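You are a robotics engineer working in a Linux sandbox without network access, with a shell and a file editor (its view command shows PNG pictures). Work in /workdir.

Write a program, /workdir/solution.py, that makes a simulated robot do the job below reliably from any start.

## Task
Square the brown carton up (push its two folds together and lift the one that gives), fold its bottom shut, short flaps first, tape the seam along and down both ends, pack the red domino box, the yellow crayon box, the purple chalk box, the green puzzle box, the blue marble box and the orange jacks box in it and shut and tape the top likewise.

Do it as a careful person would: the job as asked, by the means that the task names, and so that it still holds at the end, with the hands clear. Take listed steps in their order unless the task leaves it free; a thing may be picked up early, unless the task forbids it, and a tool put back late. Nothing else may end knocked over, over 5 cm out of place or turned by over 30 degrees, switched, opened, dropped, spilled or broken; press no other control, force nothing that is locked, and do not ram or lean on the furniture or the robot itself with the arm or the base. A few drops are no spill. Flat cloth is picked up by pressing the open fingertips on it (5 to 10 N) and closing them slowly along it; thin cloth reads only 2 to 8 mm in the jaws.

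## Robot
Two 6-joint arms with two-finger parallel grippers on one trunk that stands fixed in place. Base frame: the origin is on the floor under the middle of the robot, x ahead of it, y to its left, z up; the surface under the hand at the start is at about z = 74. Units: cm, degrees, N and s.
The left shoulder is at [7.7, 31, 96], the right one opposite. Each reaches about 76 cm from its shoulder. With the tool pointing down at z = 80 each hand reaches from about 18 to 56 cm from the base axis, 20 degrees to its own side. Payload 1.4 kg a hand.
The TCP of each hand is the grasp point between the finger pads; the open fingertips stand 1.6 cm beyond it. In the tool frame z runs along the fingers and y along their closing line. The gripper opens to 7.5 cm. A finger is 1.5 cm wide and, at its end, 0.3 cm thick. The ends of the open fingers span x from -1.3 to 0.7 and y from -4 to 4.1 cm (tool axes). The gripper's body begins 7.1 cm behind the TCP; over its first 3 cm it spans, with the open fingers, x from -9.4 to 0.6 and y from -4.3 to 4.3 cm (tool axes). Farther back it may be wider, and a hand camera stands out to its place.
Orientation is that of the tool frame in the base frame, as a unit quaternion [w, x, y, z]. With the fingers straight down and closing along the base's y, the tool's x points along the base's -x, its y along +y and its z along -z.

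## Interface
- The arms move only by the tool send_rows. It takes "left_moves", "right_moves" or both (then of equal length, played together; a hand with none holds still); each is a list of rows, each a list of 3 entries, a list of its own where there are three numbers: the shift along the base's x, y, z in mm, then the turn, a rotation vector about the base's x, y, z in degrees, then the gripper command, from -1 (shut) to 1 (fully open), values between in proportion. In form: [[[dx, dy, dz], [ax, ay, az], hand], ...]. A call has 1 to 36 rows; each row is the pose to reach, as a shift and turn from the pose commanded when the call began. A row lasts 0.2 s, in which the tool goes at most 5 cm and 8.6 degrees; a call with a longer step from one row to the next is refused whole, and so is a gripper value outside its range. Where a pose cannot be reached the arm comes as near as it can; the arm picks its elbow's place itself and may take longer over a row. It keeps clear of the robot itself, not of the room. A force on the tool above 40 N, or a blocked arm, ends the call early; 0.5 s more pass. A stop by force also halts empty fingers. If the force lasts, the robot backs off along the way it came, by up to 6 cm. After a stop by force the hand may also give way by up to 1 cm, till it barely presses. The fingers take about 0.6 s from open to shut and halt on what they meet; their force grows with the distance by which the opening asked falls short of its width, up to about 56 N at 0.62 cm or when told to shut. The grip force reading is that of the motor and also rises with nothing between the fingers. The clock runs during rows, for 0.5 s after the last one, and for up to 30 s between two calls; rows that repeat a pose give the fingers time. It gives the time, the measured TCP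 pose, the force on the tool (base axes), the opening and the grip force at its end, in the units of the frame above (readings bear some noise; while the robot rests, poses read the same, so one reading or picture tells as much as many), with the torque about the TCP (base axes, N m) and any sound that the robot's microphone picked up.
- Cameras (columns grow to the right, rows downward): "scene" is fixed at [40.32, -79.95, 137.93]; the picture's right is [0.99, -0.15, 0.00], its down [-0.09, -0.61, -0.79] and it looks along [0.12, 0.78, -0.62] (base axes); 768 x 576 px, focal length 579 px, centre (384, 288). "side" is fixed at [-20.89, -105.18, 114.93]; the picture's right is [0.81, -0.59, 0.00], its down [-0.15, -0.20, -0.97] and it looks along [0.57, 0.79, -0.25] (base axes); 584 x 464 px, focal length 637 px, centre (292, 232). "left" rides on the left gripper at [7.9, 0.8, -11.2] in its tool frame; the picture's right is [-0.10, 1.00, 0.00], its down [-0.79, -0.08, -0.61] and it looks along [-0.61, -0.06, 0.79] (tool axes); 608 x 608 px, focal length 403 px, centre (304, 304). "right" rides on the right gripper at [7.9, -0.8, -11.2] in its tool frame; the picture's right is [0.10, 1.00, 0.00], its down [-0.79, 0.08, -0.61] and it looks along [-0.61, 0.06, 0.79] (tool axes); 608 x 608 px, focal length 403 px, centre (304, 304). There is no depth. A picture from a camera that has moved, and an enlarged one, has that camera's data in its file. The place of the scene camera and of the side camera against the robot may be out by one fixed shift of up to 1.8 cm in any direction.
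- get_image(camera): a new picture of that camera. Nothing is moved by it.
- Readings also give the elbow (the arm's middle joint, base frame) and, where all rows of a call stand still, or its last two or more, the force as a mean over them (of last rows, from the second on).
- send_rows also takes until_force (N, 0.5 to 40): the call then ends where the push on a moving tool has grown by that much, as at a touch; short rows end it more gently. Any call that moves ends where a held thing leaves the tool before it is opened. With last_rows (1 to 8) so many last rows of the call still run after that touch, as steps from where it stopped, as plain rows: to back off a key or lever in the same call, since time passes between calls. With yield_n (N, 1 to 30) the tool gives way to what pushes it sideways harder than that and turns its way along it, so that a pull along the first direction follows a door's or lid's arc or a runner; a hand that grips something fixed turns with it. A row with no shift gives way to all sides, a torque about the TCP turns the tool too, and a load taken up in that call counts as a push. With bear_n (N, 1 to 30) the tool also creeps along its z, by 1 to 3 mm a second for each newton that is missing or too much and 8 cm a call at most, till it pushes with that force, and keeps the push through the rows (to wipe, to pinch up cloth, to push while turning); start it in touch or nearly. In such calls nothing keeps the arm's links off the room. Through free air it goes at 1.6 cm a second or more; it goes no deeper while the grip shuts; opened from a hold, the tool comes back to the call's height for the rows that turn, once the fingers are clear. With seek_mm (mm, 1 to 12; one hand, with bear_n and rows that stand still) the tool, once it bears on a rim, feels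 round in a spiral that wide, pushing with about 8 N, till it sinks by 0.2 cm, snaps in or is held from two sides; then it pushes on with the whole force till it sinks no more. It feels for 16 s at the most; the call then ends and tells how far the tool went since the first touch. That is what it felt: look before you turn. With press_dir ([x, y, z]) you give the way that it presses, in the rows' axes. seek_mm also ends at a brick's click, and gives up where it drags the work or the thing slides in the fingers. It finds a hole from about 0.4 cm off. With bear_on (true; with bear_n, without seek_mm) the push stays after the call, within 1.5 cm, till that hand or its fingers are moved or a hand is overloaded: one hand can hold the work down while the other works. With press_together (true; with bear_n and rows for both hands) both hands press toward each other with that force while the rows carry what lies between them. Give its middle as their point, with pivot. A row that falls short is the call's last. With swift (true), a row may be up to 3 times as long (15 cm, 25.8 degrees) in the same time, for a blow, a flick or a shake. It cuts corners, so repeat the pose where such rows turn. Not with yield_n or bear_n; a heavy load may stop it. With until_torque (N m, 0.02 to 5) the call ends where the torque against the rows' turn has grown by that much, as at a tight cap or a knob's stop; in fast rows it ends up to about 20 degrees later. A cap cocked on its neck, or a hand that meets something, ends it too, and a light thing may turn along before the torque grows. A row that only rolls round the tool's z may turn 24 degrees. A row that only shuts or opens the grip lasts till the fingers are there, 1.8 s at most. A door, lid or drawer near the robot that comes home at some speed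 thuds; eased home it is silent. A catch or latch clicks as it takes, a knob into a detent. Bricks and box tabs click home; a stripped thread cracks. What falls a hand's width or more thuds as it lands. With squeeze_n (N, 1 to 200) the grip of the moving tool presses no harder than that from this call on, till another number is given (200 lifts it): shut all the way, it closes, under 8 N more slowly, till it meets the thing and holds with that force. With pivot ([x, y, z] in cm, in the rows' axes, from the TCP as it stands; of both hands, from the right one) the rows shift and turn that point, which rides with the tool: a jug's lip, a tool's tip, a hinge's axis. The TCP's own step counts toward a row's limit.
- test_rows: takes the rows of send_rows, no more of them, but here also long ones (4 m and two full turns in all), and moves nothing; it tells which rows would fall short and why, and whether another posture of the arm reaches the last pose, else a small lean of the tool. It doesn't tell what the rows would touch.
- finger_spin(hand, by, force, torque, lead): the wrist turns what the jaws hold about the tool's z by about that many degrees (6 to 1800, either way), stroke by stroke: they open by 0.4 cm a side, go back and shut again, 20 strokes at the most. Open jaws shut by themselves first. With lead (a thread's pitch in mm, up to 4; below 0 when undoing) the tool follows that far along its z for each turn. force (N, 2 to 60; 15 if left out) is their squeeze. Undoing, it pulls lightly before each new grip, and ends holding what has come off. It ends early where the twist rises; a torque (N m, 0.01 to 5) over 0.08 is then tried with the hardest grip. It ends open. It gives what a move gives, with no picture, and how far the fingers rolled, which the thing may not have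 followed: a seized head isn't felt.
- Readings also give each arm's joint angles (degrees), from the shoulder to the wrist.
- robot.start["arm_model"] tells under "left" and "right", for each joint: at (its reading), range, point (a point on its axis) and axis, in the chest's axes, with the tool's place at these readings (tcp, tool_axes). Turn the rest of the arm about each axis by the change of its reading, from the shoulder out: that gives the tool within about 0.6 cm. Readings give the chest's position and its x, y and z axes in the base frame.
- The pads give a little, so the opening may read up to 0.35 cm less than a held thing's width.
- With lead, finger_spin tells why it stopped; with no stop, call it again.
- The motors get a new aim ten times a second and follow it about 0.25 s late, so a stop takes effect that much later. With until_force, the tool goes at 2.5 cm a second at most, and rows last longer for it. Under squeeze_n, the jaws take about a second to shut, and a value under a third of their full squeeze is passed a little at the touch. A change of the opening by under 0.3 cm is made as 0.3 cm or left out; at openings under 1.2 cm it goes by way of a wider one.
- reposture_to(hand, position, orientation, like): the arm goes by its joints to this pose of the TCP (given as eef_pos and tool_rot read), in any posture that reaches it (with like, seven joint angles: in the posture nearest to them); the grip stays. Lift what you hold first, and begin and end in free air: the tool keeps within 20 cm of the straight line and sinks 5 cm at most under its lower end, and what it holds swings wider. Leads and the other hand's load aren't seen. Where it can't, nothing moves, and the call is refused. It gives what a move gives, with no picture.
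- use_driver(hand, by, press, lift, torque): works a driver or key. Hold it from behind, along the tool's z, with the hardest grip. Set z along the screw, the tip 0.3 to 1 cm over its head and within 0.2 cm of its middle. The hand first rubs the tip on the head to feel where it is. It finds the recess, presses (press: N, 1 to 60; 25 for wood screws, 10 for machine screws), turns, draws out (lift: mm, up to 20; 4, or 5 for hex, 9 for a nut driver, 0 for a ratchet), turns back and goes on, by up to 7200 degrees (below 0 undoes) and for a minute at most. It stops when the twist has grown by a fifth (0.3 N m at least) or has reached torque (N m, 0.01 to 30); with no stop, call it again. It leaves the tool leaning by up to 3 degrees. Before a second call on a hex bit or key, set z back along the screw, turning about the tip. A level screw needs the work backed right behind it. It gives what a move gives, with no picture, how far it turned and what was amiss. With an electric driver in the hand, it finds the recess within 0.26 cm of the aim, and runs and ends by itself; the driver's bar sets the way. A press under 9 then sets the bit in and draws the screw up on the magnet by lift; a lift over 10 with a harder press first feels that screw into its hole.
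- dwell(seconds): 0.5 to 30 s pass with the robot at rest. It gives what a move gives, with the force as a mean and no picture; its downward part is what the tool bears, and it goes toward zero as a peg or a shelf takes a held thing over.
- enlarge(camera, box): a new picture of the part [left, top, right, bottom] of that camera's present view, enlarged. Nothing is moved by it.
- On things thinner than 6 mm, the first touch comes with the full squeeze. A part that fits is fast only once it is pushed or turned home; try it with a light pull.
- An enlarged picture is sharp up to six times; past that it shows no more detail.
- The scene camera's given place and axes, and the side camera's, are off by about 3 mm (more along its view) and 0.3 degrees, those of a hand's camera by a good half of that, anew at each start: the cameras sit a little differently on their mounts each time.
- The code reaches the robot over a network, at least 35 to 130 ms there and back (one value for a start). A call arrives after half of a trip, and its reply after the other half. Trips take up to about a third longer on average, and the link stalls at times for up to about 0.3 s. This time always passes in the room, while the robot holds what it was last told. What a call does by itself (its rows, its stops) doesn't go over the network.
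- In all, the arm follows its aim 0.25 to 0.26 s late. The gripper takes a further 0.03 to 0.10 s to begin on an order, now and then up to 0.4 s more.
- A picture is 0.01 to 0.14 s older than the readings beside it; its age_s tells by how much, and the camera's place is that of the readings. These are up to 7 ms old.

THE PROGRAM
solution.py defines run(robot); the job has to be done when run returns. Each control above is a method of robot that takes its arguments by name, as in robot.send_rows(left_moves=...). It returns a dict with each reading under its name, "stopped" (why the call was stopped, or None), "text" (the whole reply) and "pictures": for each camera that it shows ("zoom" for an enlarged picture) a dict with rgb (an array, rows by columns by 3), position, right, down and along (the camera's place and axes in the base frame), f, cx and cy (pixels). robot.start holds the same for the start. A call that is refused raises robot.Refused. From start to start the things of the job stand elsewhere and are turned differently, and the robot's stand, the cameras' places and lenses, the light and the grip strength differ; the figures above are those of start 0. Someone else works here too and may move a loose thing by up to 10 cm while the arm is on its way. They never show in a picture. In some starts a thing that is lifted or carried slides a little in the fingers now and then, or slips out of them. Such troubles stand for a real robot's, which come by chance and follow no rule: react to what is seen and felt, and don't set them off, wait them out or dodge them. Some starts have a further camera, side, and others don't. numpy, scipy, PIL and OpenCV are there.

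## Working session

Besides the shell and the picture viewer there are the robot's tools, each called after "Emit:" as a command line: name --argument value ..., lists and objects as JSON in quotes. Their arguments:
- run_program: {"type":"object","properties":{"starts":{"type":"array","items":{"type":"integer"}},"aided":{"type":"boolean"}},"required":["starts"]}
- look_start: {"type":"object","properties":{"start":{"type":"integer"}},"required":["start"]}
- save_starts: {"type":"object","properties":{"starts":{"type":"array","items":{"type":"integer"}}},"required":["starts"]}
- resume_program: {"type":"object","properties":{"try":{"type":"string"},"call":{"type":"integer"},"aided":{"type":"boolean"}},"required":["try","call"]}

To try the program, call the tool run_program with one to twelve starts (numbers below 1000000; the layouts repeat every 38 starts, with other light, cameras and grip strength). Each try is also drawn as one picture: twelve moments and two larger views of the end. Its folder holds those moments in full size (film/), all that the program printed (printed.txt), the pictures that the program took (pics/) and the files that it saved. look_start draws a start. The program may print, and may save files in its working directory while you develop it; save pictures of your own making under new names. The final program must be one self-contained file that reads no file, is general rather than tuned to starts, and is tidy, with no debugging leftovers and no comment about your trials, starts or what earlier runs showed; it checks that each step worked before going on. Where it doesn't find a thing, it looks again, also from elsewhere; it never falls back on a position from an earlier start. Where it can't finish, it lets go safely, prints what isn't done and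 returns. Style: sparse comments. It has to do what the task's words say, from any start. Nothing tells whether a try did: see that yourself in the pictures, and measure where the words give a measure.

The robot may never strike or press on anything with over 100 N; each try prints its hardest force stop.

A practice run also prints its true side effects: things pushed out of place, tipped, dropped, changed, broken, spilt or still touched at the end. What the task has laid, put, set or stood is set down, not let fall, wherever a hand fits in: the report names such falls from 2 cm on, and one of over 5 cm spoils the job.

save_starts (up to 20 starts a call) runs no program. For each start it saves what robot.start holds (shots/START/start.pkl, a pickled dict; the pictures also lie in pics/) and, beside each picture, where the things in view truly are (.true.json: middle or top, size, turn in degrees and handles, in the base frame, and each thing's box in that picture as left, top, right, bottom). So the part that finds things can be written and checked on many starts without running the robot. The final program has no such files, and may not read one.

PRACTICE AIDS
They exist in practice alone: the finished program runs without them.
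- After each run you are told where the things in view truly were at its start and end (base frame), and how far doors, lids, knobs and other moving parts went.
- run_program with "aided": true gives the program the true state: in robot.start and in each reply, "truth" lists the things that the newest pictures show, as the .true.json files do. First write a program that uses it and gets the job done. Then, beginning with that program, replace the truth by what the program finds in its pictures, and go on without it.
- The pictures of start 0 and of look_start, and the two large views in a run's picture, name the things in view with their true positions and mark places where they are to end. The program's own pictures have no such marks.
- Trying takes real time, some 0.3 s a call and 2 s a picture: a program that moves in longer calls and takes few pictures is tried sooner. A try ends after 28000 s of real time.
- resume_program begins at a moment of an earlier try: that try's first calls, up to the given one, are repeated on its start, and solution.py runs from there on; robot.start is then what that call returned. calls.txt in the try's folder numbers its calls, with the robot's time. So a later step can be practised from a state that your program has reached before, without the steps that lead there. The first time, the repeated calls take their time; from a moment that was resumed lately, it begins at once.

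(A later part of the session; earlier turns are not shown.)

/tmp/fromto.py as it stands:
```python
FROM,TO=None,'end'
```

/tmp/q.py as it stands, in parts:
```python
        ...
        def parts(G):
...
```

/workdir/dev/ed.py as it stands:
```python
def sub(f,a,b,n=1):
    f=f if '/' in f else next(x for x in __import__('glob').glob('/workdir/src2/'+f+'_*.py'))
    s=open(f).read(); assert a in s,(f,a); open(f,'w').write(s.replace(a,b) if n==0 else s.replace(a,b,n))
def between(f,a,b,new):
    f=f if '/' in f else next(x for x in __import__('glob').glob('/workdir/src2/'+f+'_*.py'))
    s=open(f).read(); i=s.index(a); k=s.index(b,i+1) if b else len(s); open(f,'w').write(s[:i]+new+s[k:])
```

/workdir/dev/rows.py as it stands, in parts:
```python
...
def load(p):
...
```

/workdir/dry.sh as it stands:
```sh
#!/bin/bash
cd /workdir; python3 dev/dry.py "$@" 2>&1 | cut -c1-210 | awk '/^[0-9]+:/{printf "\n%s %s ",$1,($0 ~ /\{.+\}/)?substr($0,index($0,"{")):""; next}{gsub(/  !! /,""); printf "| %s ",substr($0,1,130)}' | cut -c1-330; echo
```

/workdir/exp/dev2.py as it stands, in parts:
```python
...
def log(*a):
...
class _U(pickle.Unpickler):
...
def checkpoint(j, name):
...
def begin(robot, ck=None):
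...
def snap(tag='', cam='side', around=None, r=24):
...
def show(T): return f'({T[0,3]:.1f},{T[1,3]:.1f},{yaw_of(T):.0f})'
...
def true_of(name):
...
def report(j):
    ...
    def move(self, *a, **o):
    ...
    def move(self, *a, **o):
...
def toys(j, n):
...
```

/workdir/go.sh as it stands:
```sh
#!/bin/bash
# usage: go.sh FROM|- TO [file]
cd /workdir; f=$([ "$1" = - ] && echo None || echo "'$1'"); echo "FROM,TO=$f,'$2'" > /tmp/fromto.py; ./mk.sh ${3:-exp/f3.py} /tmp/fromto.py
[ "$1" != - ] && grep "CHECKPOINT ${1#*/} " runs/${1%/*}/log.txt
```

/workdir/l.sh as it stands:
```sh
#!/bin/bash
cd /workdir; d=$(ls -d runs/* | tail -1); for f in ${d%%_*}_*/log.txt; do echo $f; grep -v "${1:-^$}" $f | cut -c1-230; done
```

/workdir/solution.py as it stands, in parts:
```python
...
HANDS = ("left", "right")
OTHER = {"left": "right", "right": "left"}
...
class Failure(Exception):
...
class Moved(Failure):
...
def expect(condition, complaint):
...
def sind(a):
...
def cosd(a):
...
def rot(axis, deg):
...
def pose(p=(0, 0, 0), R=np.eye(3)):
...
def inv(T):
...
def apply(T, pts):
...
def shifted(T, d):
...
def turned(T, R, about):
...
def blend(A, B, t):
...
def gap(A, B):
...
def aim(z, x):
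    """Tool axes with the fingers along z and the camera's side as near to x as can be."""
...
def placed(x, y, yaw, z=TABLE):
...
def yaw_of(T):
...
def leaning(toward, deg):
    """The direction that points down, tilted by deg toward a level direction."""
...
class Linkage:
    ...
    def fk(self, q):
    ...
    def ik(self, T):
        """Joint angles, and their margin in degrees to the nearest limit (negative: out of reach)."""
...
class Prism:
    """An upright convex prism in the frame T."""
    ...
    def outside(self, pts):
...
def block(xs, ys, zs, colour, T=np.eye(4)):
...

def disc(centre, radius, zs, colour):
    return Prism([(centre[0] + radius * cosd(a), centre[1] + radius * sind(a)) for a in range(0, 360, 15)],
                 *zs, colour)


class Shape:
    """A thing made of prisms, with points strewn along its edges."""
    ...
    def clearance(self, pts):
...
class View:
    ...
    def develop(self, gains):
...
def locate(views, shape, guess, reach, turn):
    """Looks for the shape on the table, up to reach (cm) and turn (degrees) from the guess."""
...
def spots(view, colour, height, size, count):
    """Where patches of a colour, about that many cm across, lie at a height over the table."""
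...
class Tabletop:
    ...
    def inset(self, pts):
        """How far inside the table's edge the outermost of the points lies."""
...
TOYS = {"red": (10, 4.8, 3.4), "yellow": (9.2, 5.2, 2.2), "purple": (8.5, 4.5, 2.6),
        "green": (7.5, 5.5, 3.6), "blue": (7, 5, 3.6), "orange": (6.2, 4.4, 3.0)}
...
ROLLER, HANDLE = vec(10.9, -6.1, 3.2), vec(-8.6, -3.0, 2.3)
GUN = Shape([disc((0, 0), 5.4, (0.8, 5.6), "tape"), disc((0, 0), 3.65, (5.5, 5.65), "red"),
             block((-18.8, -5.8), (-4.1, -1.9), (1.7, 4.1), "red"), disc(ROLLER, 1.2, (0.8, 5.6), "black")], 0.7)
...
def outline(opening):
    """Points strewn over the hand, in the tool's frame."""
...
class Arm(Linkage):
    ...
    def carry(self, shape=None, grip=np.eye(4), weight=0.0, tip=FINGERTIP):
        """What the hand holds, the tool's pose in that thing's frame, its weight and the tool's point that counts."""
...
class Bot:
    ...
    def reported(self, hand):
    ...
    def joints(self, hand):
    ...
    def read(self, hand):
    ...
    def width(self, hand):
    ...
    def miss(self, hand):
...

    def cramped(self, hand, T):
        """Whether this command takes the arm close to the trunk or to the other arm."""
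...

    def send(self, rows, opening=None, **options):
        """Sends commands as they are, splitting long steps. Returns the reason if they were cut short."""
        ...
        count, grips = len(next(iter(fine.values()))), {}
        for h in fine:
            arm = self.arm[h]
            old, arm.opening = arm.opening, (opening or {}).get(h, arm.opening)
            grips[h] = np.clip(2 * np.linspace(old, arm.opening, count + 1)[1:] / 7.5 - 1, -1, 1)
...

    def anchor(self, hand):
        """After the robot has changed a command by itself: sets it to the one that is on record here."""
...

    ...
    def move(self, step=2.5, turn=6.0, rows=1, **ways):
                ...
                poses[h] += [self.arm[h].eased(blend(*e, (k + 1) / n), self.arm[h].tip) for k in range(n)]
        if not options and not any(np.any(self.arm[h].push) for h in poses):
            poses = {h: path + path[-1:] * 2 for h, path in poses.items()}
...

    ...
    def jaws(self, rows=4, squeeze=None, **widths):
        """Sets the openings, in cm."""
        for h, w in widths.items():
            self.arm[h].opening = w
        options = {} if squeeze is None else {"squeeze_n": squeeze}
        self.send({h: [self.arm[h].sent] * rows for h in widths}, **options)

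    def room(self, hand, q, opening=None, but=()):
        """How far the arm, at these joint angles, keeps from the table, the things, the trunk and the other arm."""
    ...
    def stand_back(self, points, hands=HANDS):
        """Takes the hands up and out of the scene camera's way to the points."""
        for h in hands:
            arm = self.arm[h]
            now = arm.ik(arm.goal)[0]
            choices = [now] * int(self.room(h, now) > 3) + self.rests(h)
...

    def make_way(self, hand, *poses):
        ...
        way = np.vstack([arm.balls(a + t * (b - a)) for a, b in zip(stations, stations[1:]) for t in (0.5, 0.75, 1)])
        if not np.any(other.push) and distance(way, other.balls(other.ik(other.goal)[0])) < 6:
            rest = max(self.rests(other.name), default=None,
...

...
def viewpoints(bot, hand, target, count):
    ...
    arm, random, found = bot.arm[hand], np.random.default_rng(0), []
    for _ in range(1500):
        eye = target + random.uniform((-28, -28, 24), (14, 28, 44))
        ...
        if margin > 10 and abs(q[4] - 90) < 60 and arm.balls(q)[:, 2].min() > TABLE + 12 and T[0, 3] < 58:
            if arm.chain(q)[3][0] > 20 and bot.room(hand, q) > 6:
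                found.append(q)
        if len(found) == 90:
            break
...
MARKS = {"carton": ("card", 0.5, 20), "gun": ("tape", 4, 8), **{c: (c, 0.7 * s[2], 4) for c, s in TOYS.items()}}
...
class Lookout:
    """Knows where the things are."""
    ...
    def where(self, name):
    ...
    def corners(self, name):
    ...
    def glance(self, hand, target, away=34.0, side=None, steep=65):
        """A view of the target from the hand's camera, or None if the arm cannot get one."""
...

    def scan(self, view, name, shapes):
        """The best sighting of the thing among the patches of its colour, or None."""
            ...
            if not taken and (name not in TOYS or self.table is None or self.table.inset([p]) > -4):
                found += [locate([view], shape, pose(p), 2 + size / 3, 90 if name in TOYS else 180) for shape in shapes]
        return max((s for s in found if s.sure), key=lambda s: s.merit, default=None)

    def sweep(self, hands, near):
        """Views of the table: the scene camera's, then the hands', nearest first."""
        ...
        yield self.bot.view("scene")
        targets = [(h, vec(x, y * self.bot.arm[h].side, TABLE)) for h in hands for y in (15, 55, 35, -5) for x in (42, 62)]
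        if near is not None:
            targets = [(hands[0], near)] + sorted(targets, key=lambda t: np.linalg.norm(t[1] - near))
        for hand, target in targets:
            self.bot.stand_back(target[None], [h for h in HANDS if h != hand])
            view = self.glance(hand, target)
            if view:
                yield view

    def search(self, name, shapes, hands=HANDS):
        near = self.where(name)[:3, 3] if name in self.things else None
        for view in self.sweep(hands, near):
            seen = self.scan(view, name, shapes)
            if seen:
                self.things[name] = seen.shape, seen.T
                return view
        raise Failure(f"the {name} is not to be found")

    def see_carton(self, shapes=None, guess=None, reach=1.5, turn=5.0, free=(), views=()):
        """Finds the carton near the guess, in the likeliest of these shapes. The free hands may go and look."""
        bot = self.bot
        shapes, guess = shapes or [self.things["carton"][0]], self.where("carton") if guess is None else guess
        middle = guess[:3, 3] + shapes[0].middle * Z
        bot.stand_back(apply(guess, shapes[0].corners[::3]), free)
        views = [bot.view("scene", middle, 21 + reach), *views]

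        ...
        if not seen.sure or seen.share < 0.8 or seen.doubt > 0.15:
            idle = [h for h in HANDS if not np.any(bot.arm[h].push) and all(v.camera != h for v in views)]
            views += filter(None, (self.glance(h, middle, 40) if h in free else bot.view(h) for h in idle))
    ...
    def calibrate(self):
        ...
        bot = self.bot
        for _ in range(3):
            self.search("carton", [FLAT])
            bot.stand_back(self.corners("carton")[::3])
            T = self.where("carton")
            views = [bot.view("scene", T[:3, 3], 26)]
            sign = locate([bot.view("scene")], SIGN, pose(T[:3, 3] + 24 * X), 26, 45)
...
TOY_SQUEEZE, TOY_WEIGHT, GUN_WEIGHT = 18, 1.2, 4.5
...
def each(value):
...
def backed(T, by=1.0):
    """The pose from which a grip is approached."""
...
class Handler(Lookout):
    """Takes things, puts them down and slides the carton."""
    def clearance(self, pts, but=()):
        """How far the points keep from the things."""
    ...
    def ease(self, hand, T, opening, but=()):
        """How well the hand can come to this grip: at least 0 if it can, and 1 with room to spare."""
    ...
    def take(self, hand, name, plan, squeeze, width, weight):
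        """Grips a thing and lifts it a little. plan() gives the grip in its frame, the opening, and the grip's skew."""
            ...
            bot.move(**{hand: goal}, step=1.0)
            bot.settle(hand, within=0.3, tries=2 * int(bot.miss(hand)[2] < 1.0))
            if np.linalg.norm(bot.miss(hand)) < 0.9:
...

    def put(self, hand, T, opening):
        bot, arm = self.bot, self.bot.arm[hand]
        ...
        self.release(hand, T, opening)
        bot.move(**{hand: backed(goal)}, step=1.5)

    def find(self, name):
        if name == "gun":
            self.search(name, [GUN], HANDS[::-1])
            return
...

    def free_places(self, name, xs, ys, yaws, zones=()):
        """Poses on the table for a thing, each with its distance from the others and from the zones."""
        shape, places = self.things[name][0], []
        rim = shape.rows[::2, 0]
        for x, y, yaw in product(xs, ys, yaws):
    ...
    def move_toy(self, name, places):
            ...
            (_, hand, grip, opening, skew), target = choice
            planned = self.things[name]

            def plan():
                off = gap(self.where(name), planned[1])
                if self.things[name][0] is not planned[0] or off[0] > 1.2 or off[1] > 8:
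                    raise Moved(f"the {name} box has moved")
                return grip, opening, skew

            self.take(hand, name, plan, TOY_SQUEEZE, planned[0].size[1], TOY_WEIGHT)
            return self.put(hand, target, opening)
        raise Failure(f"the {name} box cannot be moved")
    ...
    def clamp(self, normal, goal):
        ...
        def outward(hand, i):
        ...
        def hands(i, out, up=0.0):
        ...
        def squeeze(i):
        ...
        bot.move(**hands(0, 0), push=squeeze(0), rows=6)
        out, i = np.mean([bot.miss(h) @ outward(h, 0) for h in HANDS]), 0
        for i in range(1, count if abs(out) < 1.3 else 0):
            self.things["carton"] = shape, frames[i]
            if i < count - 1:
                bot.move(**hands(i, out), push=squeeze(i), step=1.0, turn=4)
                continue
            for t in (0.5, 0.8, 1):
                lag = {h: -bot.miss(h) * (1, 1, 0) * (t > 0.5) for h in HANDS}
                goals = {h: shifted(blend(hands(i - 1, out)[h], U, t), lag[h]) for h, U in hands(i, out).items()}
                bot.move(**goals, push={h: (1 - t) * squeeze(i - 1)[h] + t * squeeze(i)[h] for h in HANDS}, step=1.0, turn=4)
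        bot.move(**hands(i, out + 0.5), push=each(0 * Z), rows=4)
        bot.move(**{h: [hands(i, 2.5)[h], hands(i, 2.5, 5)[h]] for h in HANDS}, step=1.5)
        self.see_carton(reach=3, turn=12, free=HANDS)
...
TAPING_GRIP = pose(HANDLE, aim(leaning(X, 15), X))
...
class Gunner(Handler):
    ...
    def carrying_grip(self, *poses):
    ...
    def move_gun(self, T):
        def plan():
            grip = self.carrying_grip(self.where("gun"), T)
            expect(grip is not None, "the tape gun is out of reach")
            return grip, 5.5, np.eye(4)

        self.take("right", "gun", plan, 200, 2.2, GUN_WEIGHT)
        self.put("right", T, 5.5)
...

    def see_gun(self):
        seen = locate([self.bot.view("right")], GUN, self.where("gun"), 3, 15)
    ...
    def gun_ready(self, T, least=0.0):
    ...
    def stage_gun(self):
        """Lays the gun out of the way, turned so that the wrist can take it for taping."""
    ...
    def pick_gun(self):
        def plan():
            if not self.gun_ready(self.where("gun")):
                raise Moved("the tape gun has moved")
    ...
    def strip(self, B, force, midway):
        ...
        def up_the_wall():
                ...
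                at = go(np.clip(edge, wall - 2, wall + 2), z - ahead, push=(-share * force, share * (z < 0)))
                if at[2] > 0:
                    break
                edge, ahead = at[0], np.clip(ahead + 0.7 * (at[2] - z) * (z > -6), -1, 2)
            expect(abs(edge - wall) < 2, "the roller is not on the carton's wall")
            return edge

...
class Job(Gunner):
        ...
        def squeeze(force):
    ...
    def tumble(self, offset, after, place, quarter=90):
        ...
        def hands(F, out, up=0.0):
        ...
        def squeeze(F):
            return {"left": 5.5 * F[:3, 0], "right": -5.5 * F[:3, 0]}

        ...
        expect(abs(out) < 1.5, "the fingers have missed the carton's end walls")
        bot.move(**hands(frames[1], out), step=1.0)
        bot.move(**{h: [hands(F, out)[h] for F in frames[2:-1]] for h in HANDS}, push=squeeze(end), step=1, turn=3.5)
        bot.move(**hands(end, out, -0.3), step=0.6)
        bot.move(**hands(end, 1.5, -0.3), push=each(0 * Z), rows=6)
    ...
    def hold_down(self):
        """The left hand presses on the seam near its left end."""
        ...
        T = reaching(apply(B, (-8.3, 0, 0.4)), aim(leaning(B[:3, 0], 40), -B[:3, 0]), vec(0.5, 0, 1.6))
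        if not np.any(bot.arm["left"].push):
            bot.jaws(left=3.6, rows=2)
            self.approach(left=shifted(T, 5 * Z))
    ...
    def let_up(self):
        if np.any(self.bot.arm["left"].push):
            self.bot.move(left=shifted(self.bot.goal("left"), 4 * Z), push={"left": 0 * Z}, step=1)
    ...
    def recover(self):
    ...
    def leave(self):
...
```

View /workdir/pics/a.png

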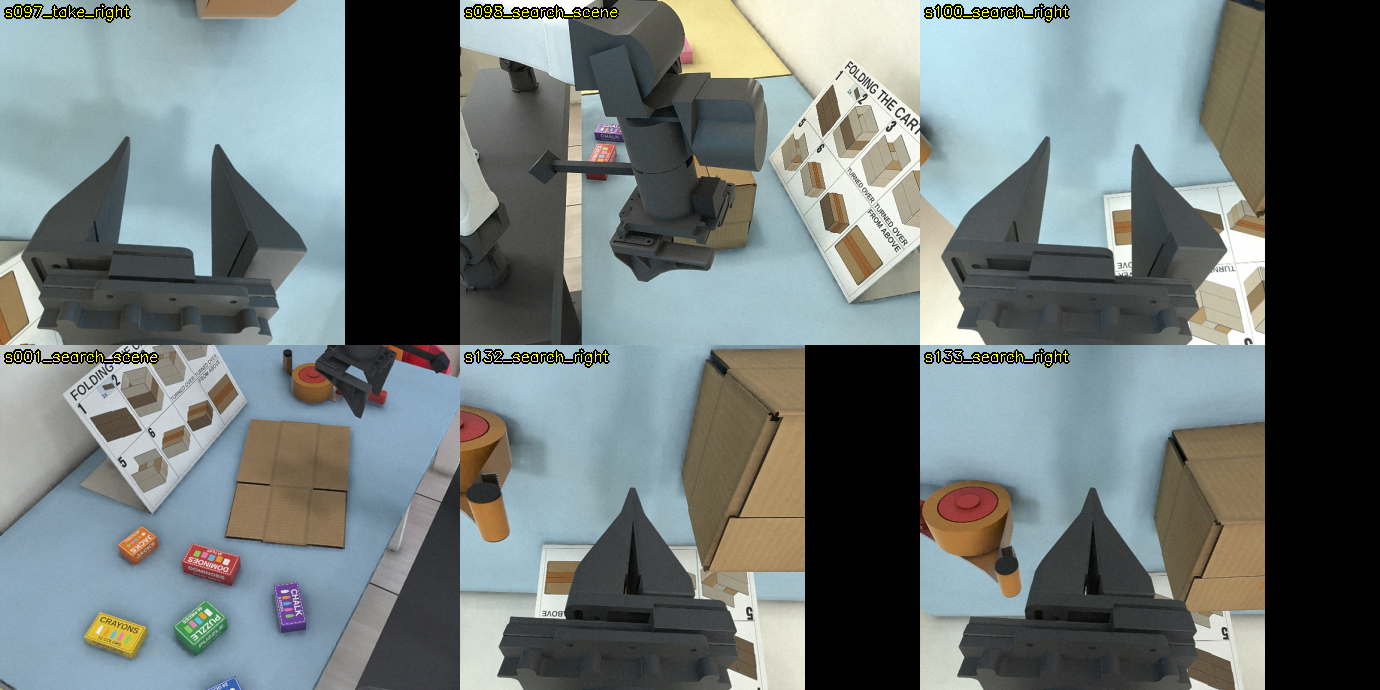

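```bash
cd /workdir && cat > /tmp/e.py <<'EOF'
exec(open('/workdir/dev/ed.py').read())
between('d','''            if why:
                for h in fine:
                    lag = 0''','''    def anchor(self''','''            if why:
                halted, meant = HANDS if self.last["stopped"] else list(fine), {h: self.arm[h].sent for h in HANDS}
                for h in halted:
                    lag = 0 if self.last["stopped"] else np.where(self.arm[h].way > 0, *self.arm[h].lag[::-1])
                    self.arm[h].sent, self.arm[h].adrift = self.arm[h].nominal.fk(self.joints(h) + lag), True
                # a pinched flap that turns on its crease is reported as lost, though the jaws still have it
                lost = re.search(r"row (\\d+) \\((\\w+) hand\\).*left the tool", why)
                if lost and not self.arm[lost[2]].weight and self.width(lost[2]) > 0.1:
                    done = min(first + int(lost[1]), count - 1)
                    return self.send({h: fine.get(h, [meant[h]] * count)[done:] for h in HANDS}, **options)
                for h in halted:
                    self.arm[h].goal, self.arm[h].push, self.arm[h].trim = self.read(h), np.zeros(3), np.zeros(6)
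                return why
        return None

''')
sub('d','''        for h in hands:
            arm = self.arm[h]
            now = arm.ik(arm.goal)[0]''','''        for h in self.idle(hands):
            arm = self.arm[h]
            now = arm.ik(arm.goal)[0]''')
sub('d','''    def cramped(self''','''    def idle(self, hands=HANDS):
        return [h for h in hands if not np.any(self.arm[h].push)]

    def cramped(self''')
sub('d','''        if not options and not any(np.any(self.arm[h].push) for h in poses):''','''        if not options and self.idle(poses) == list(poses):''')
sub('d','''        if not np.any(other.push) and distance''','''        if self.idle([other.name]) and distance''')
sub('f','''for h in hands for y in (15, 55, 35, -5) for x in (42, 62)]
        if near is not None:
            targets = [(hands[0], near)] + sorted(targets, key=lambda t: np.linalg.norm(t[1] - near))
        for hand, target in targets:
            self.bot.stand_back(target[None], [h for h in HANDS if h != hand])
            view = self.glance(hand, target)
            if view:
                yield view''','''for h in hands for y in (15, 55, 35, -5, 72) for x in (42, 62)]
        if near is not None:
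            targets = [(hands[0], near)] + sorted(targets, key=lambda t: np.linalg.norm(t[1] - near))
        for hand, target in targets:
            self.bot.stand_back(target[None], [OTHER[hand]])
            view = self.bot.idle([hand]) and self.glance(hand, target)
            if view:
                yield view''')
sub('f','''            idle = [h for h in HANDS if not np.any(bot.arm[h].push) and all(v.camera != h for v in views)]''','''            idle = [h for h in bot.idle() if all(v.camera != h for v in views)]''')
sub('f','''[locate([view], shape, pose(p), 2 + size / 3,''','''[locate([view], shape, pose(p), 2 + size / 3 + 2 * (shape in FALLEN_GUNS),''')
sub('b','''def disc(centre, radius, zs, colour):
    return Prism([(centre[0] + radius * cosd(a), centre[1] + radius * sind(a)) for a in range(0, 360, 15)],
                 *zs, colour)''','''def disc(centre, radius, zs, colour, T):
    return Prism([(centre[0] + radius * cosd(a), centre[1] + radius * sind(a)) for a in range(0, 360, 15)],
                 *zs, colour, T)''')
between('c','''GUN = Shape(''','''SIGN = ''','''

def gun_parts(T):
    return [disc((0, 0), 5.4, (0.8, 5.6), "tape", T), disc((0, 0), 3.65, (5.5, 5.65), "red", T),
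            block((-18.8, -5.8), (-4.1, -1.9), (1.7, 4.1), "red", T), disc(ROLLER, 1.2, (0.8, 5.6), "black", T)]


@lru_cache(maxsize=None)
def tape_gun(roll=0, pitch=0):
    """The tape gun on the table, rolled about its handle; at 0 it lies on its plate."""
    frame = pose(R=rot(Y, -pitch) @ rot(X, roll))
    low = min(part.corners[:, 2].min() for part in gun_parts(frame)) - 0.8 * (abs(roll) < 60) * cosd(roll)
    frame = shifted(frame, -apply(frame, 3.2 * Z) * (1, 1, 0) - low * Z)
    shape = Shape(gun_parts(frame), 0.7)
    shape.frame, shape.roll = frame, roll
    return shape


GUN, FALLEN_GUNS = tape_gun(), [tape_gun(-90, 22.4), tape_gun(90, 6), tape_gun(180)]
''')
sub('g','''self.search(name, [GUN], HANDS[::-1])''','''self.search(name, [GUN, *FALLEN_GUNS], HANDS[::-1])''')
sub('g','''tries=2 * int(bot.miss(hand)[2] < 1.0))''','''tries=2 * int(bot.miss(hand)[2] < 1.5))''')
sub('h','''    def see_gun(self):''','''    def right_gun(self):
        """Turns a fallen gun by its handle, so far that it tips the next quarter turn toward its plate."""
        shape = self.things["gun"][0]
        tipped = {-90: tape_gun(-40, 9), 90: tape_gun(40), 180: tape_gun(-105, 20)}[shape.roll]
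        grips = [pose(apply(shape.frame, (along, -3, 2.9)), aim(leaning(X, lean), way * X)) @ pose((0.3, 0, -0.3))
                 for lean in (15, 28, 0, 40, -15, 52) for way in (-1, 1) for along in (-11.5, -14)]
        grips = [G for G in grips if shape.parts[0].outside(apply(G, outline(2.4))).min() > 0.5]
        places = self.free_places("gun", np.arange(32, 66, 4), np.arange(-72, -30, 4), range(0, 360, 20), shape=tipped)
        places.sort(key=lambda p: gap(p[1], placed(45, -55, yaw_of(p[1])))[0] - 3 * min(p[0], 7))
        ends = [T @ tipped.frame @ inv(shape.frame) for room, T in places if room > 3]
        choice = next(((G, T) for least in (0.5, 0) for G in grips
                       if self.ease("right", self.where("gun") @ G, 5.5, ["gun"]) >= least
                       for T in ends if self.ease("right", T @ G, 7.5, ["gun"]) >= least), None)
        expect(choice, "the fallen tape gun is out of reach")
        self.take("right", "gun", self.as_planned("gun", choice[0], 5.5), 200, 2.3, GUN_WEIGHT)
        self.put("right", choice[1], 7.5, away=-8 * (choice[1] @ choice[0])[:3, 2] + Z)
        self.things["gun"] = tipped, choice[1] @ shape.frame @ inv(tipped.frame)
        self.find("gun")

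    def see_gun(self):''')
sub('h','''        def plan():
            grip = self.carrying_grip(self.where("gun"), T)
            expect(grip is not None, "the tape gun is out of reach")
            return grip, 5.5, np.eye(4)

        self.take("right", "gun", plan, 200, 2.2, GUN_WEIGHT)
        self.put("right", T, 5.5)
''','''        grip = self.carrying_grip(self.where("gun"), T)
        expect(grip is not None, "the tape gun is out of reach")
        self.take("right", "gun", self.as_planned("gun", grip, 5.5), 200, 2.2, GUN_WEIGHT)
        self.put("right", T, 5.5)
''')
sub('h','''        for _ in range(3):
            now = self.where("gun")
            if self.gun_ready(now):
                return
''','''        for _ in range(6):
            shape, now = self.things["gun"]
            if shape is not GUN:
                self.right_gun()
                continue
            if self.gun_ready(now):
                return
''')
sub('h','''        for _ in range(3):
            if self.gun_home is None:
                return
''','''        for _ in range(6):
            if self.gun_home is None:
                return
            if self.things["gun"][0] is not GUN:
                self.right_gun()
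                continue
''')
sub('h','''            if not self.gun_ready(self.where("gun")):''','''            if self.things["gun"][0] is not GUN or not self.gun_ready(self.where("gun")):''')
sub('h','''                if at[2] > 0:
                    break
                edge, ahead = at[0], np.clip(ahead + 0.7 * (at[2] - z) * (z > -6), -1, 2)
            expect(abs(edge - wall) < 2, "the roller is not on the carton's wall")
''','''                if at[2] > 0:
                    break
                edge, ahead = at[0], np.clip(ahead + 0.7 * (at[2] - z) * (z > -6), -1, 2)
                expect(abs(edge - wall) < 2.5, "the roller is not on the carton's wall")
''')
sub('g','''    def put(self, hand, T, opening):''','''    def as_planned(self, name, grip, opening, skew=np.eye(4)):
        """A plan for taking a thing that holds as long as the thing stays as it is now."""
        shape, T = self.things[name]

        def plan():
            if self.things[name][0] is not shape or (np.array(gap(self.where(name), T)) > (2.5, 10)).any():
                raise Moved(f"the {name} has moved")
            return grip, opening, skew

        return plan

    def put(self, hand, T, opening, away=None):''')
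sub('g','''        bot.move(**{hand: backed(goal)}, step=1.5)

    def find(''','''        bot.move(**{hand: backed(goal) if away is None else shifted(goal, away)}, step=1.5)

    def find(''')
between('g','''            planned = self.things[name]

            def plan():''','''            return self.put(hand, target''','''            plan = self.as_planned(name, grip, opening, skew)
            self.take(hand, name, plan, TOY_SQUEEZE, self.things[name][0].size[1], TOY_WEIGHT)
''')
sub('g','''    def free_places(self, name, xs, ys, yaws, zones=()):''','''    def free_places(self, name, xs, ys, yaws, zones=(), shape=None):''')
sub('g','''        shape, places = self.things[name][0], []
        rim = shape.rows[::2, 0]''','''        rim, places = (shape or self.things[name][0]).rows[::2, 0], []''')
between('g','''        out, i = np.mean([bot.miss(h) @ outward''','''        bot.move(**{h: [hands(i, 2.5)[h]''','''        out, i = np.mean([bot.miss(h) @ outward(h, 0) for h in HANDS]), 0
        stations = [(k, 1.0) for k in range(1, count - 1)] + [(count - 1, t) for t in (0.5, 0.8, 1.0)]
        for i, t in stations if abs(out) < 1.3 else []:
            lag = {h: -bot.miss(h) * (1, 1, 0) * (i == count - 1 and t > 0.5) for h in HANDS}
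            goals = {h: blend(hands(i - 1, out, 0.8)[h], U, t) for h, U in hands(i, out, 0.8).items()}
            self.things["carton"] = shape, blend(frames[i - 1], frames[i], t)
            bot.move(**{h: shifted(U, lag[h]) for h, U in goals.items()}, step=1.0, turn=4,
                     push={h: (1 - t) * squeeze(i - 1)[h] + t * squeeze(i)[h] for h in HANDS})
        bot.move(**hands(i, out + 0.5), push=each(0 * Z), rows=5)
''')
sub('e','''    for _ in range(1500):''','''    for tried in range(5000):''')
sub('e','''bot.room(hand, q) > 6:
                found.append(q)
        if len(found) == 90:''','''bot.room(hand, q) > (6 if tried < 1500 else 3.5):
                found.append(q)
        if len(found) >= (90 if tried < 1500 else 25):''')
sub('i','''            return {"left": 5.5 * F[:3, 0], "right": -5.5 * F[:3, 0]}''','''            return {"left": 10 * F[:3, 0], "right": -10 * F[:3, 0]}''')
between('i','''        bot.move(**hands(frames[1], out), step=1.0)''','''        bot.move(**hands(end, out, -0.3), step=0.6)''','''        for part in np.split(np.array(frames[1:-1]), (1, 3, 5)):
            bot.move(**{h: [hands(F, out)[h] for F in part] for h in HANDS}, push=squeeze(part[-1]), step=1, turn=3.5)
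            if (bot.miss("right") - bot.miss("left")) @ part[-1][:3, 0] < -2.5:
                bot.move(**hands(part[-1], 4.5, 1), push=each(0 * Z), rows=5)
                raise Failure("the carton has slipped out of the hands")
''')
sub('i','''        if not np.any(bot.arm["left"].push):
            bot.jaws(left=3.6, rows=2)''','''        if bot.idle(["left"]):
            bot.jaws(left=3.6, rows=2)''')
sub('i','''            if not np.any(bot.arm["left"].push):
                self.hold_down()''','''            if bot.idle(["left"]):
                self.hold_down()''')
sub('i','''        if np.any(self.bot.arm["left"].push):''','''        if not self.bot.idle(["left"]):''')
EOF
python3 /tmp/e.py
cat >> exp/dev2.py <<'EOF'
_up=upgrade
def upgrade(j):
    _up(j); sh,T=j.things.get('gun',(None,None))
    if sh is not None: j.things['gun']=next((s for s in FALLEN_GUNS if s.roll==getattr(sh,'roll',0)),GUN),T
    return j
EOF
cat > dev/gunfind.py <<'EOF'
import sys,pickle,glob,time,numpy as np,cv2
G={'__name__':'solution'}; exec(compile(open('/workdir/solution.py').read(),'solution.py','exec'),G); import os
for f in sys.argv[1:]:
    u=G['_U'](open(f[:-3]+'pk','rb')); u.robot=None; d=u.load(); rgb=cv2.imread(f)[...,::-1].copy()
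    v=G['View'](dict(rgb=rgb,f=d['f'],cx=d['c'][0],cy=d['c'][1]),d['T']); v.free=np.unpackbits(d['free']).reshape(rgb.shape[:2]).astype('f4'); v.develop(np.ones(3) if d['gains'] is None else d['gains']); v.camera=d['camera']
    j=G['Job'].__new__(G['Job']); j.things=d['things']; j.table=None; t=time.time()
    s=j.scan(v,'gun',[G['GUN'],*G['FALLEN_GUNS']]); tr=d['truth'].get('red tape gun')
    print(f[-32:],s and (s.shape.roll,G['show'](s.T),s.count,round(s.share,2),round(s.score,2)),tr and (tr['centre'],tr['yaw'],tr['tilt']),f'{time.time()-t:.0f}s')
EOF
./go.sh - end; cd /tmp; python3 /workdir/dev/gunfind.py /workdir/runs/088_start3/s10[1-6]_search*.png /workdir/runs/088_start4/s13[2-8]_search*.png /workdir/runs/088_start4/s0{02,2[0-9]}_survey*.png 2>&1 | cut -c1-170
```

```text
built
088_start3/s101_search_right.png None None 1s
088_start3/s102_search_right.png None ([45.7, -71.9, 78.1], 93.0, 90) 1s
088_start3/s103_search_right.png None ([45.7, -71.9, 78.1], 93.0, 90) 1s
088_start3/s104_search_right.png None ([45.7, -71.9, 78.1], 93.0, 90) 2s
088_start3/s105_search_right.png None ([45.7, -71.9, 78.1], 93.0, 90) 1s
088_start3/s106_search_right.png None None 2s
088_start4/s132_search_right.png None ([46.7, -55.7, 78.9], 80.0, 90) 2s
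088_start4/s133_search_right.png None ([46.7, -55.7, 78.9], 80.0, 90) 1s
088_start4/s134_search_right.png None ([46.7, -55.7, 78.9], 80.0, 90) 2s
088_start4/s135_search_right.png None None 1s
088_start4/s136_search_right.png None None 3s
088_start4/s137_search_right.png (-90, '(46.7,-51.9,80)', 107, np.float64(0.85), np.float32(0.45)) ([46.7, -55.7, 78.9], 80.0, 90) 3s
Traceback (most recent call last):
  File "/workdir/dev/gunfind.py", line 4, in <module>
    u=G['_U'](open(f[:-3]+'pk','rb')); u.robot=None; d=u.load(); rgb=cv2.imread(f)[...,::-1].copy()
              ~~~~^^^^^^^^^^^^^^^^^^
FileNotFoundError: [Errno 2] No such file or directory: '/workdir/runs/088_start4/s002_survey*.pk'
```

```bash
cd /workdir && python3 dev/mont.py pics/a.png 4 380 runs/088_start3/s10[2-5]*.png runs/088_start4/s13[3457]_search_right.png
```

```text
(no output)
```

View /workdir/pics/a.png

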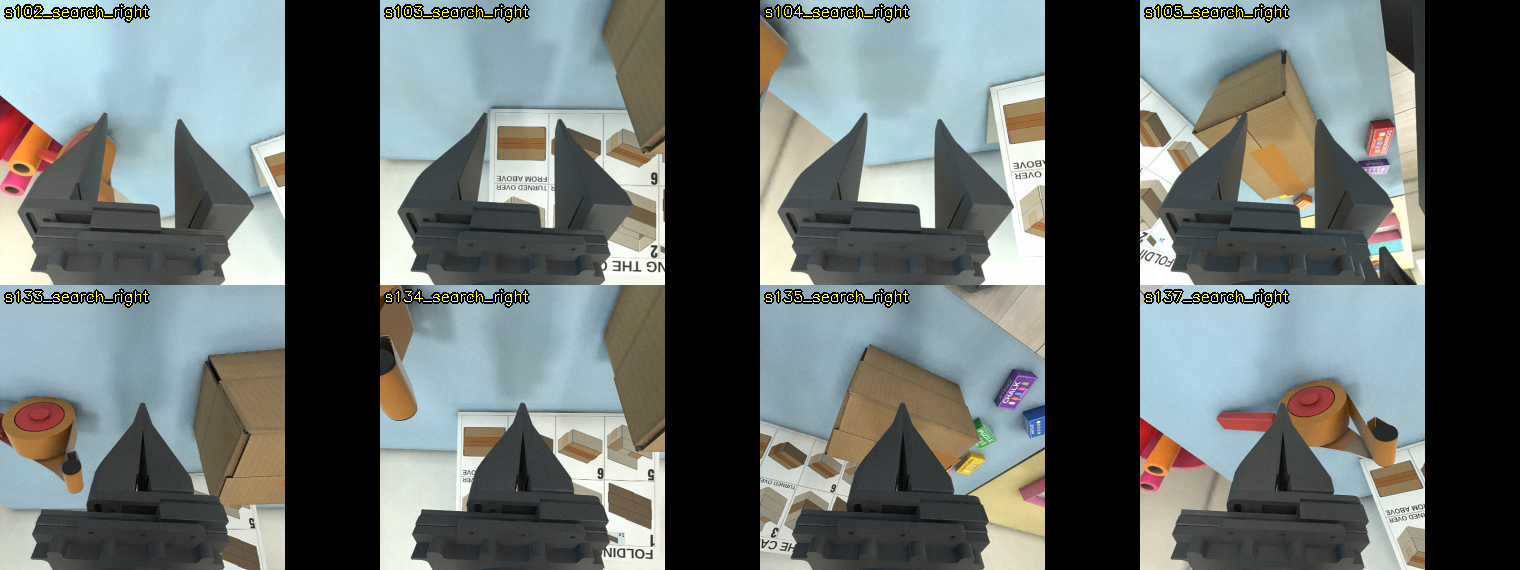

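```bash
cd /workdir && cat > /tmp/e.py <<'EOF'
exec(open('/workdir/dev/ed.py').read())
between('f','''    def scan(self''','''    def sweep(self''','''    def patches(self, view, name):
        """Where the view shows the thing's colour, other than on what is known."""
        others = [(s, T) for n, (s, T) in self.things.items() if n in ("gun", "sign") and n != name]
        return [p for p in spots(view, *MARKS[name], 4) if all(s.clearance(apply(inv(T), p + 2 * Z)) >= 1 for s, T in others)
                and (name == "carton" or self.table is None or self.table.inset([p]) > (-4 if name in TOYS else -12))]

    def scan(self, view, name, shapes):
        """The best sighting of the thing among the patches of its colour, or None."""
        reach, turn = 2 + MARKS[name][2] / 3, 90 if name in TOYS else 180
        found = [locate([view], shape, pose(p), reach + 2 * (shape in FALLEN_GUNS), turn)
                 for p in self.patches(view, name) for shape in shapes]
        return max((s for s in found if s.sure), key=lambda s: s.merit, default=None)

''')
between('f','''    def search(self''','''    def see_carton(''','''    def search(self, name, shapes, hands=HANDS):
        near, tried = self.where(name)[:3, 3] if name in self.things else None, []
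        self.bot.jaws(**{h: 0 for h in self.bot.idle() if h not in self.held}, rows=2)
        for view in self.sweep(hands, near):
            seen = self.scan(view, name, shapes)
            for p in self.patches(view, name)[:2] if view.camera in HANDS else []:
                if not seen and all(np.linalg.norm(p - q) > 6 for q in tried):
                    tried.append(p)
                    closer = self.glance(view.camera, p + 4 * Z, 40)
                    seen = closer and self.scan(closer, name, shapes)
            if seen:
                self.things[name] = seen.shape, seen.T
                return
        raise Failure(f"the {name} is not to be found")

''')
sub('c','''for part in gun_parts(frame)) - 0.8''','''for part in gun_parts(frame) if len(part.corners) > 8) - 0.8''')
sub('c','''[tape_gun(-90, 22.4), tape_gun(90, 6)''','''[tape_gun(-90, 22.4), tape_gun(-90, 31), tape_gun(90, 6)''')
sub('d','''        """Sets the openings, in cm."""
        for h, w in widths.items():
            self.arm[h].opening = w
        options = {} if squeeze is None else {"squeeze_n": squeeze}
        self.send(''','''        """Sets the openings, in cm."""
        for h, w in widths.items():
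            self.arm[h].opening = w
        options = {} if squeeze is None else {"squeeze_n": squeeze}
        if widths:
            self.send(''')
EOF
python3 /tmp/e.py
cat >> exp/dev2.py <<'EOF'
def resync(j, n):
    """for a resume from a call between checkpoints"""
    b=j.bot; b.last=b.robot.start; b.robot.n=n
    for h,a in b.arm.items(): a.sent,a.goal,a.push,a.trim,a.opening,a.adrift,a.turning=b.reported(h),b.read(h),0*Z,np.zeros(6),b.width(h),True,b.joints(h)
def go_on(j,frm,to):
    steps=dict(zip(NAMES,j.steps()))
    for name in NAMES[NAMES.index(frm)+1:NAMES.index(to)+1]:
        j.persist(steps[name][1])
        if name in ('survey','room','end'): report(j)
        if name in TOYS: toys(j,name)
        checkpoint(j,name)
    if to=='end': j.leave(); log('DONE')
NAMES=['cal','survey','room','square','stand','half','turned','taped','upright',*TOYS,'half2','turned2','taped2','end']
_srch=Lookout.search
def _search(self,name,*a,**k):
    _srch(self,name,*a,**k); t=true_of(name); log('  found',name,getattr(self.things[name][0],'roll',''),show(self.where(name)),t and (t['centre'],t['yaw'],t['tilt']))
Lookout.search=_search
EOF
cat > exp/x1.py <<'EOF'
def main(robot):
    j=upgrade(begin(robot,FROM)); b=j.bot; resync(j,430); b.arm['right'].carry(GUN,TAPING_GRIP,GUN_WEIGHT); j.held['right']='gun',*j.things.pop('gun'),5.5
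    _rel=Handler.release
    def rel(self,hand,T,o):
        _rel(self,hand,T,o); snap('rel',around=T[:3,3]+5*Z)
    Handler.release=rel
    j.recover(); j.stage_gun(); Handler.release=_rel; checkpoint(j,'turned'); go_on(j,'turned','upright')
EOF
./go.sh 088_start3/turned end exp/x1.py; cp solution.py /tmp/keep.py; ./go.sh - end >/dev/null; ./dry.sh 3,5 -e; cp /tmp/keep.py solution.py
```

```text
built
CHECKPOINT turned call 410 t 646.4 real 711

3:  | ROOM push_short_flaps:2062 left -0.8 | ROOM push_short_flaps:2062 right -0.8 | ROOM fold_near_flap:2148 left -0.3 | ROOM fold_near_flap:2152 left -0.9 | ROOM fold_near_flap:2152 right -0.9 | ROOM take:1273 left -0.1 
5:  | FAIL survey:1197>search:1124 the blue is not to be found | ABORT Failure('the blue is not to be found') [('main', 2549), ('persist', 2322), ('survey', 1197), ('_search', 2542), ('search', 1 
```

Emit:
resume_program --try "088_start3" --call 430 --aided true

```text
start 3: the program ran to its end; ended at 754 s after 39 calls; force stops 0; side effects: none; picture: runs/092_start3/film.png
truly, at the start (base frame, cm): brown carton middle [38.5, -9.5, 74.2], turned -90.0 degrees; red domino box middle [23.6, 7.3, 75.7], turned 71.0 degrees; brown carton inside top [34.5, -9.5, 81.8], turned -90.0 degrees; yellow crayon box middle [57.1, 17.6, 75.1], turned 79.0 degrees; purple chalk box middle [36.5, 6.6, 75.3], turned 33.0 degrees; green puzzle box middle [40.7, 22.1, 75.8], turned 7.0 degrees; blue marble box middle [44.9, 32.4, 75.8], turned 15.0 degrees; orange jacks box middle [54.2, 28.5, 75.5], turned 30.0 degrees; brown carton left bottom flap middle [30.5, -6.0, 74.8], turned to 0.0 degrees (shut 90.0, open 0.0); brown carton front bottom flap middle [30.1, -9.5, 74.2], turned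 to 0.0 degrees (shut 90.0, open 0.0); brown carton left wall middle [38.5, -6.0, 74.8], turned to 2.0 degrees (shut 90.0, open 0.0); brown carton back bottom flap middle [30.1, -24.5, 75.1], turned to 0.0 degrees (shut 90.0, open 0.0); brown carton left top flap middle [46.5, -6.0, 74.8], turned to 0.0 degrees (shut 90.0, open 0.0); brown carton front top flap middle [46.9, -9.5, 74.2], turned to 0.0 degrees (shut 90.0, open 0.0); brown carton back wall middle [38.5, -24.5, 75.1], turned to 178.0 degrees (shut 90.0, open 0.0); brown carton right bottom flap middle [30.5, -28.0, 74.4], turned to -0.0 degrees (shut 90.0, open 0.0)
truly, at the end (base frame, cm): brown carton middle [51.4, -12.8, 86.1], turned 89.0 degrees; red domino box middle [23.6, 7.3, 75.7], turned 71.0 degrees; brown carton inside top [43.8, -12.6, 90.1], turned 89.0 degrees; yellow crayon box middle [57.1, 17.6, 75.1], turned 79.0 degrees; purple chalk box middle [27.0, 19.7, 75.3], turned -20.0 degrees; green puzzle box middle [40.7, 22.1, 75.8], turned 7.0 degrees; blue marble box middle [44.9, 32.4, 75.8], turned 15.0 degrees; orange jacks box middle [54.2, 28.5, 75.5], turned 30.0 degrees; brown carton right bottom flap middle [43.9, -5.3, 90.3], turned to 90.0 degrees (shut 90.0, open 0.0); brown carton back bottom flap middle [39.9, -12.5, 90.7], turned to 90.3 degrees (shut 90.0, open 0.0); brown carton back wall middle [36.1, -12.4, 86.1], turned to 90.2 degrees (shut 90.0, open 0.0); brown carton left bottom flap middle [43.6, -20.0, 90.3], turned to 90.0 degrees (shut 90.0, open 0.0); brown carton right wall middle [44.0, -1.4, 86.1], turned to 89.8 degrees (shut 90.0, open 0.0); brown carton front bottom flap middle [47.6, -12.7, 90.7], turned to 90.3 degrees (shut 90.0, open 0.0); brown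 carton left wall middle [43.5, -23.8, 86.1], turned to 89.8 degrees (shut 90.0, open 0.0); brown carton back top flap middle [36.0, -12.4, 77.8], turned to -0.9 degrees (shut 90.0, open 0.0)
truly, parts that move: brown carton left bottom flap turns from 90 (shut) to 0 (open) degrees: 0 at the start, 0 to 122.1 on the way, 90 at the end; brown carton front bottom flap turns from 90 (shut) to 0 (open) degrees: 0 at the start, -1.5 to 90.4 on the way, 90.3 at the end; brown carton left wall turns from 90 (shut) to 0 (open) degrees: 2 at the start, 2 to 135 on the way, 89.8 at the end; brown carton back bottom flap turns from 90 (shut) to 0 (open) degrees: 0 at the start, -0.5 to 90.4 on the way, 90.3 at the end; brown carton left top flap turns from 90 (shut) to 0 (open) degrees: 0 at the start, 0 to 0.3 on the way, 0.3 at the end; brown carton front top flap turns from 90 (shut) to 0 (open) degrees: 0 at the start, 0 to 4.8 on the way, 4.8 at the end; brown carton back wall turns from 90 (shut) to 0 (open) degrees: 178 at the start, 55 to 178 on the way, 90.2 at the end; brown carton right bottom flap turns from 90 (shut) to 0 (open) degrees: -0 at the start, -0 to 129.7 on the way, 90 at the end
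```

```bash
cd /workdir && ./l.sh | cut -c1-170; python3 dev/mont.py pics/a.png 3 460 $(ls runs/092_start3/s*{rel,abort}*.png runs/092_start3/s*take_right.png 2>/dev/null | head -6)
```

```text
runs/092_start3/log.txt
  found gun -90 (46.3,-55.1,102) ([47.2, -58.4, 78.9], 104.0, 90)
  see main:2550>recover:2313 (43.5,-12.9,-92)->(43.9,-12.5,-92) r-90 w90 n873 sh0.74 sc0.38 v3 | [51.4, -12.8, 86.1] yaw 89.0 tilt 90 wall 89.8 bbf=90 fbf=90 lbf=90 rbf=9
  !! FAIL stage_gun:1640>right_gun:1619 the fallen tape gun is out of reach
ABORT Failure('the fallen tape gun is out of reach') [('main', 2550), ('stage_gun', 1640), ('right_gun', 1619), ('expect', 38)]
  TRUE abort [51.4, -12.8, 86.1] yaw 89.0 tilt 90 wall 89.8 bbf=90 fbf=90 lbf=90 rbf=90
```

```bash
cd /workdir && cat > dev/gunplan.py <<'EOF'
import sys,pickle,time,numpy as np,os
os.chdir('/tmp'); G={'__name__':'solution'}; exec(compile(open('/workdir/solution.py').read(),'solution.py','exec'),G); globals().update({k:v for k,v in G.items() if not k.startswith('__')})
u=_U(open('/workdir/runs/088_start3/turned.ck','rb')); u.robot=None; j=upgrade(u.load()[2])
class Stop(Exception): pass
def take(hand,name,plan,*a): j.g=plan()[0]
def put(hand,T,*a,**k): j.T=T; raise Stop
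j.take,j.put=take,put; G['log']=lambda *a:None
for sh in FALLEN_GUNS:
  for xy in ((46,-55),(46,-70),(35,-50),(56,-45)):
    out=[]; t=time.time()
    for yaw in range(0,360,45):
        j.things['gun']=sh,placed(*xy,yaw)
        try: j.right_gun()
        except Stop: out.append(show(j.T))
        except Failure: out.append('-')
    print(sh.roll,xy,*out,f'{time.time()-t:.0f}s',flush=True)
    if len(sys.argv)>1: break
EOF
python3 dev/gunplan.py 1; cat /tmp/dry/5/log.txt | head -5 | cut -c1-200
```

```text
-90 (46, -55) (47.6,-57.9,-123) (47.6,-57.9,-123) - - - (47.6,-57.9,-123) (47.6,-57.9,-123) (47.6,-57.9,-123) 4s
-90 (46, -55) (48.0,-57.2,-116) (48.0,-57.2,-116) - - - - (48.0,-57.2,-116) (48.0,-57.2,-116) 4s
90 (46, -55) (43.4,-60.7,-5) (43.4,-60.7,-5) - - - - (43.4,-60.7,-5) (43.4,-60.7,-5) 4s
180 (46, -55) - - - - - - - - 27s
  found carton 0 (44.2,-24.1,-67) None
  cal sllllllllrrrrrrrrs [0 1 1 2 1 1 1 1 0 1 1 1 2 1 1 1 1 0] (44.0,-24.2,-67) [-0.1 -0.1  0.2 -0.1 -0.1 -0.1] [-0.1  0.   0.2 -0.2  0.1  0. ]
# cal
  found green  (45.6,17.6,27) None
  !! FAIL survey:1197>search:1124 the blue is not to be found
```

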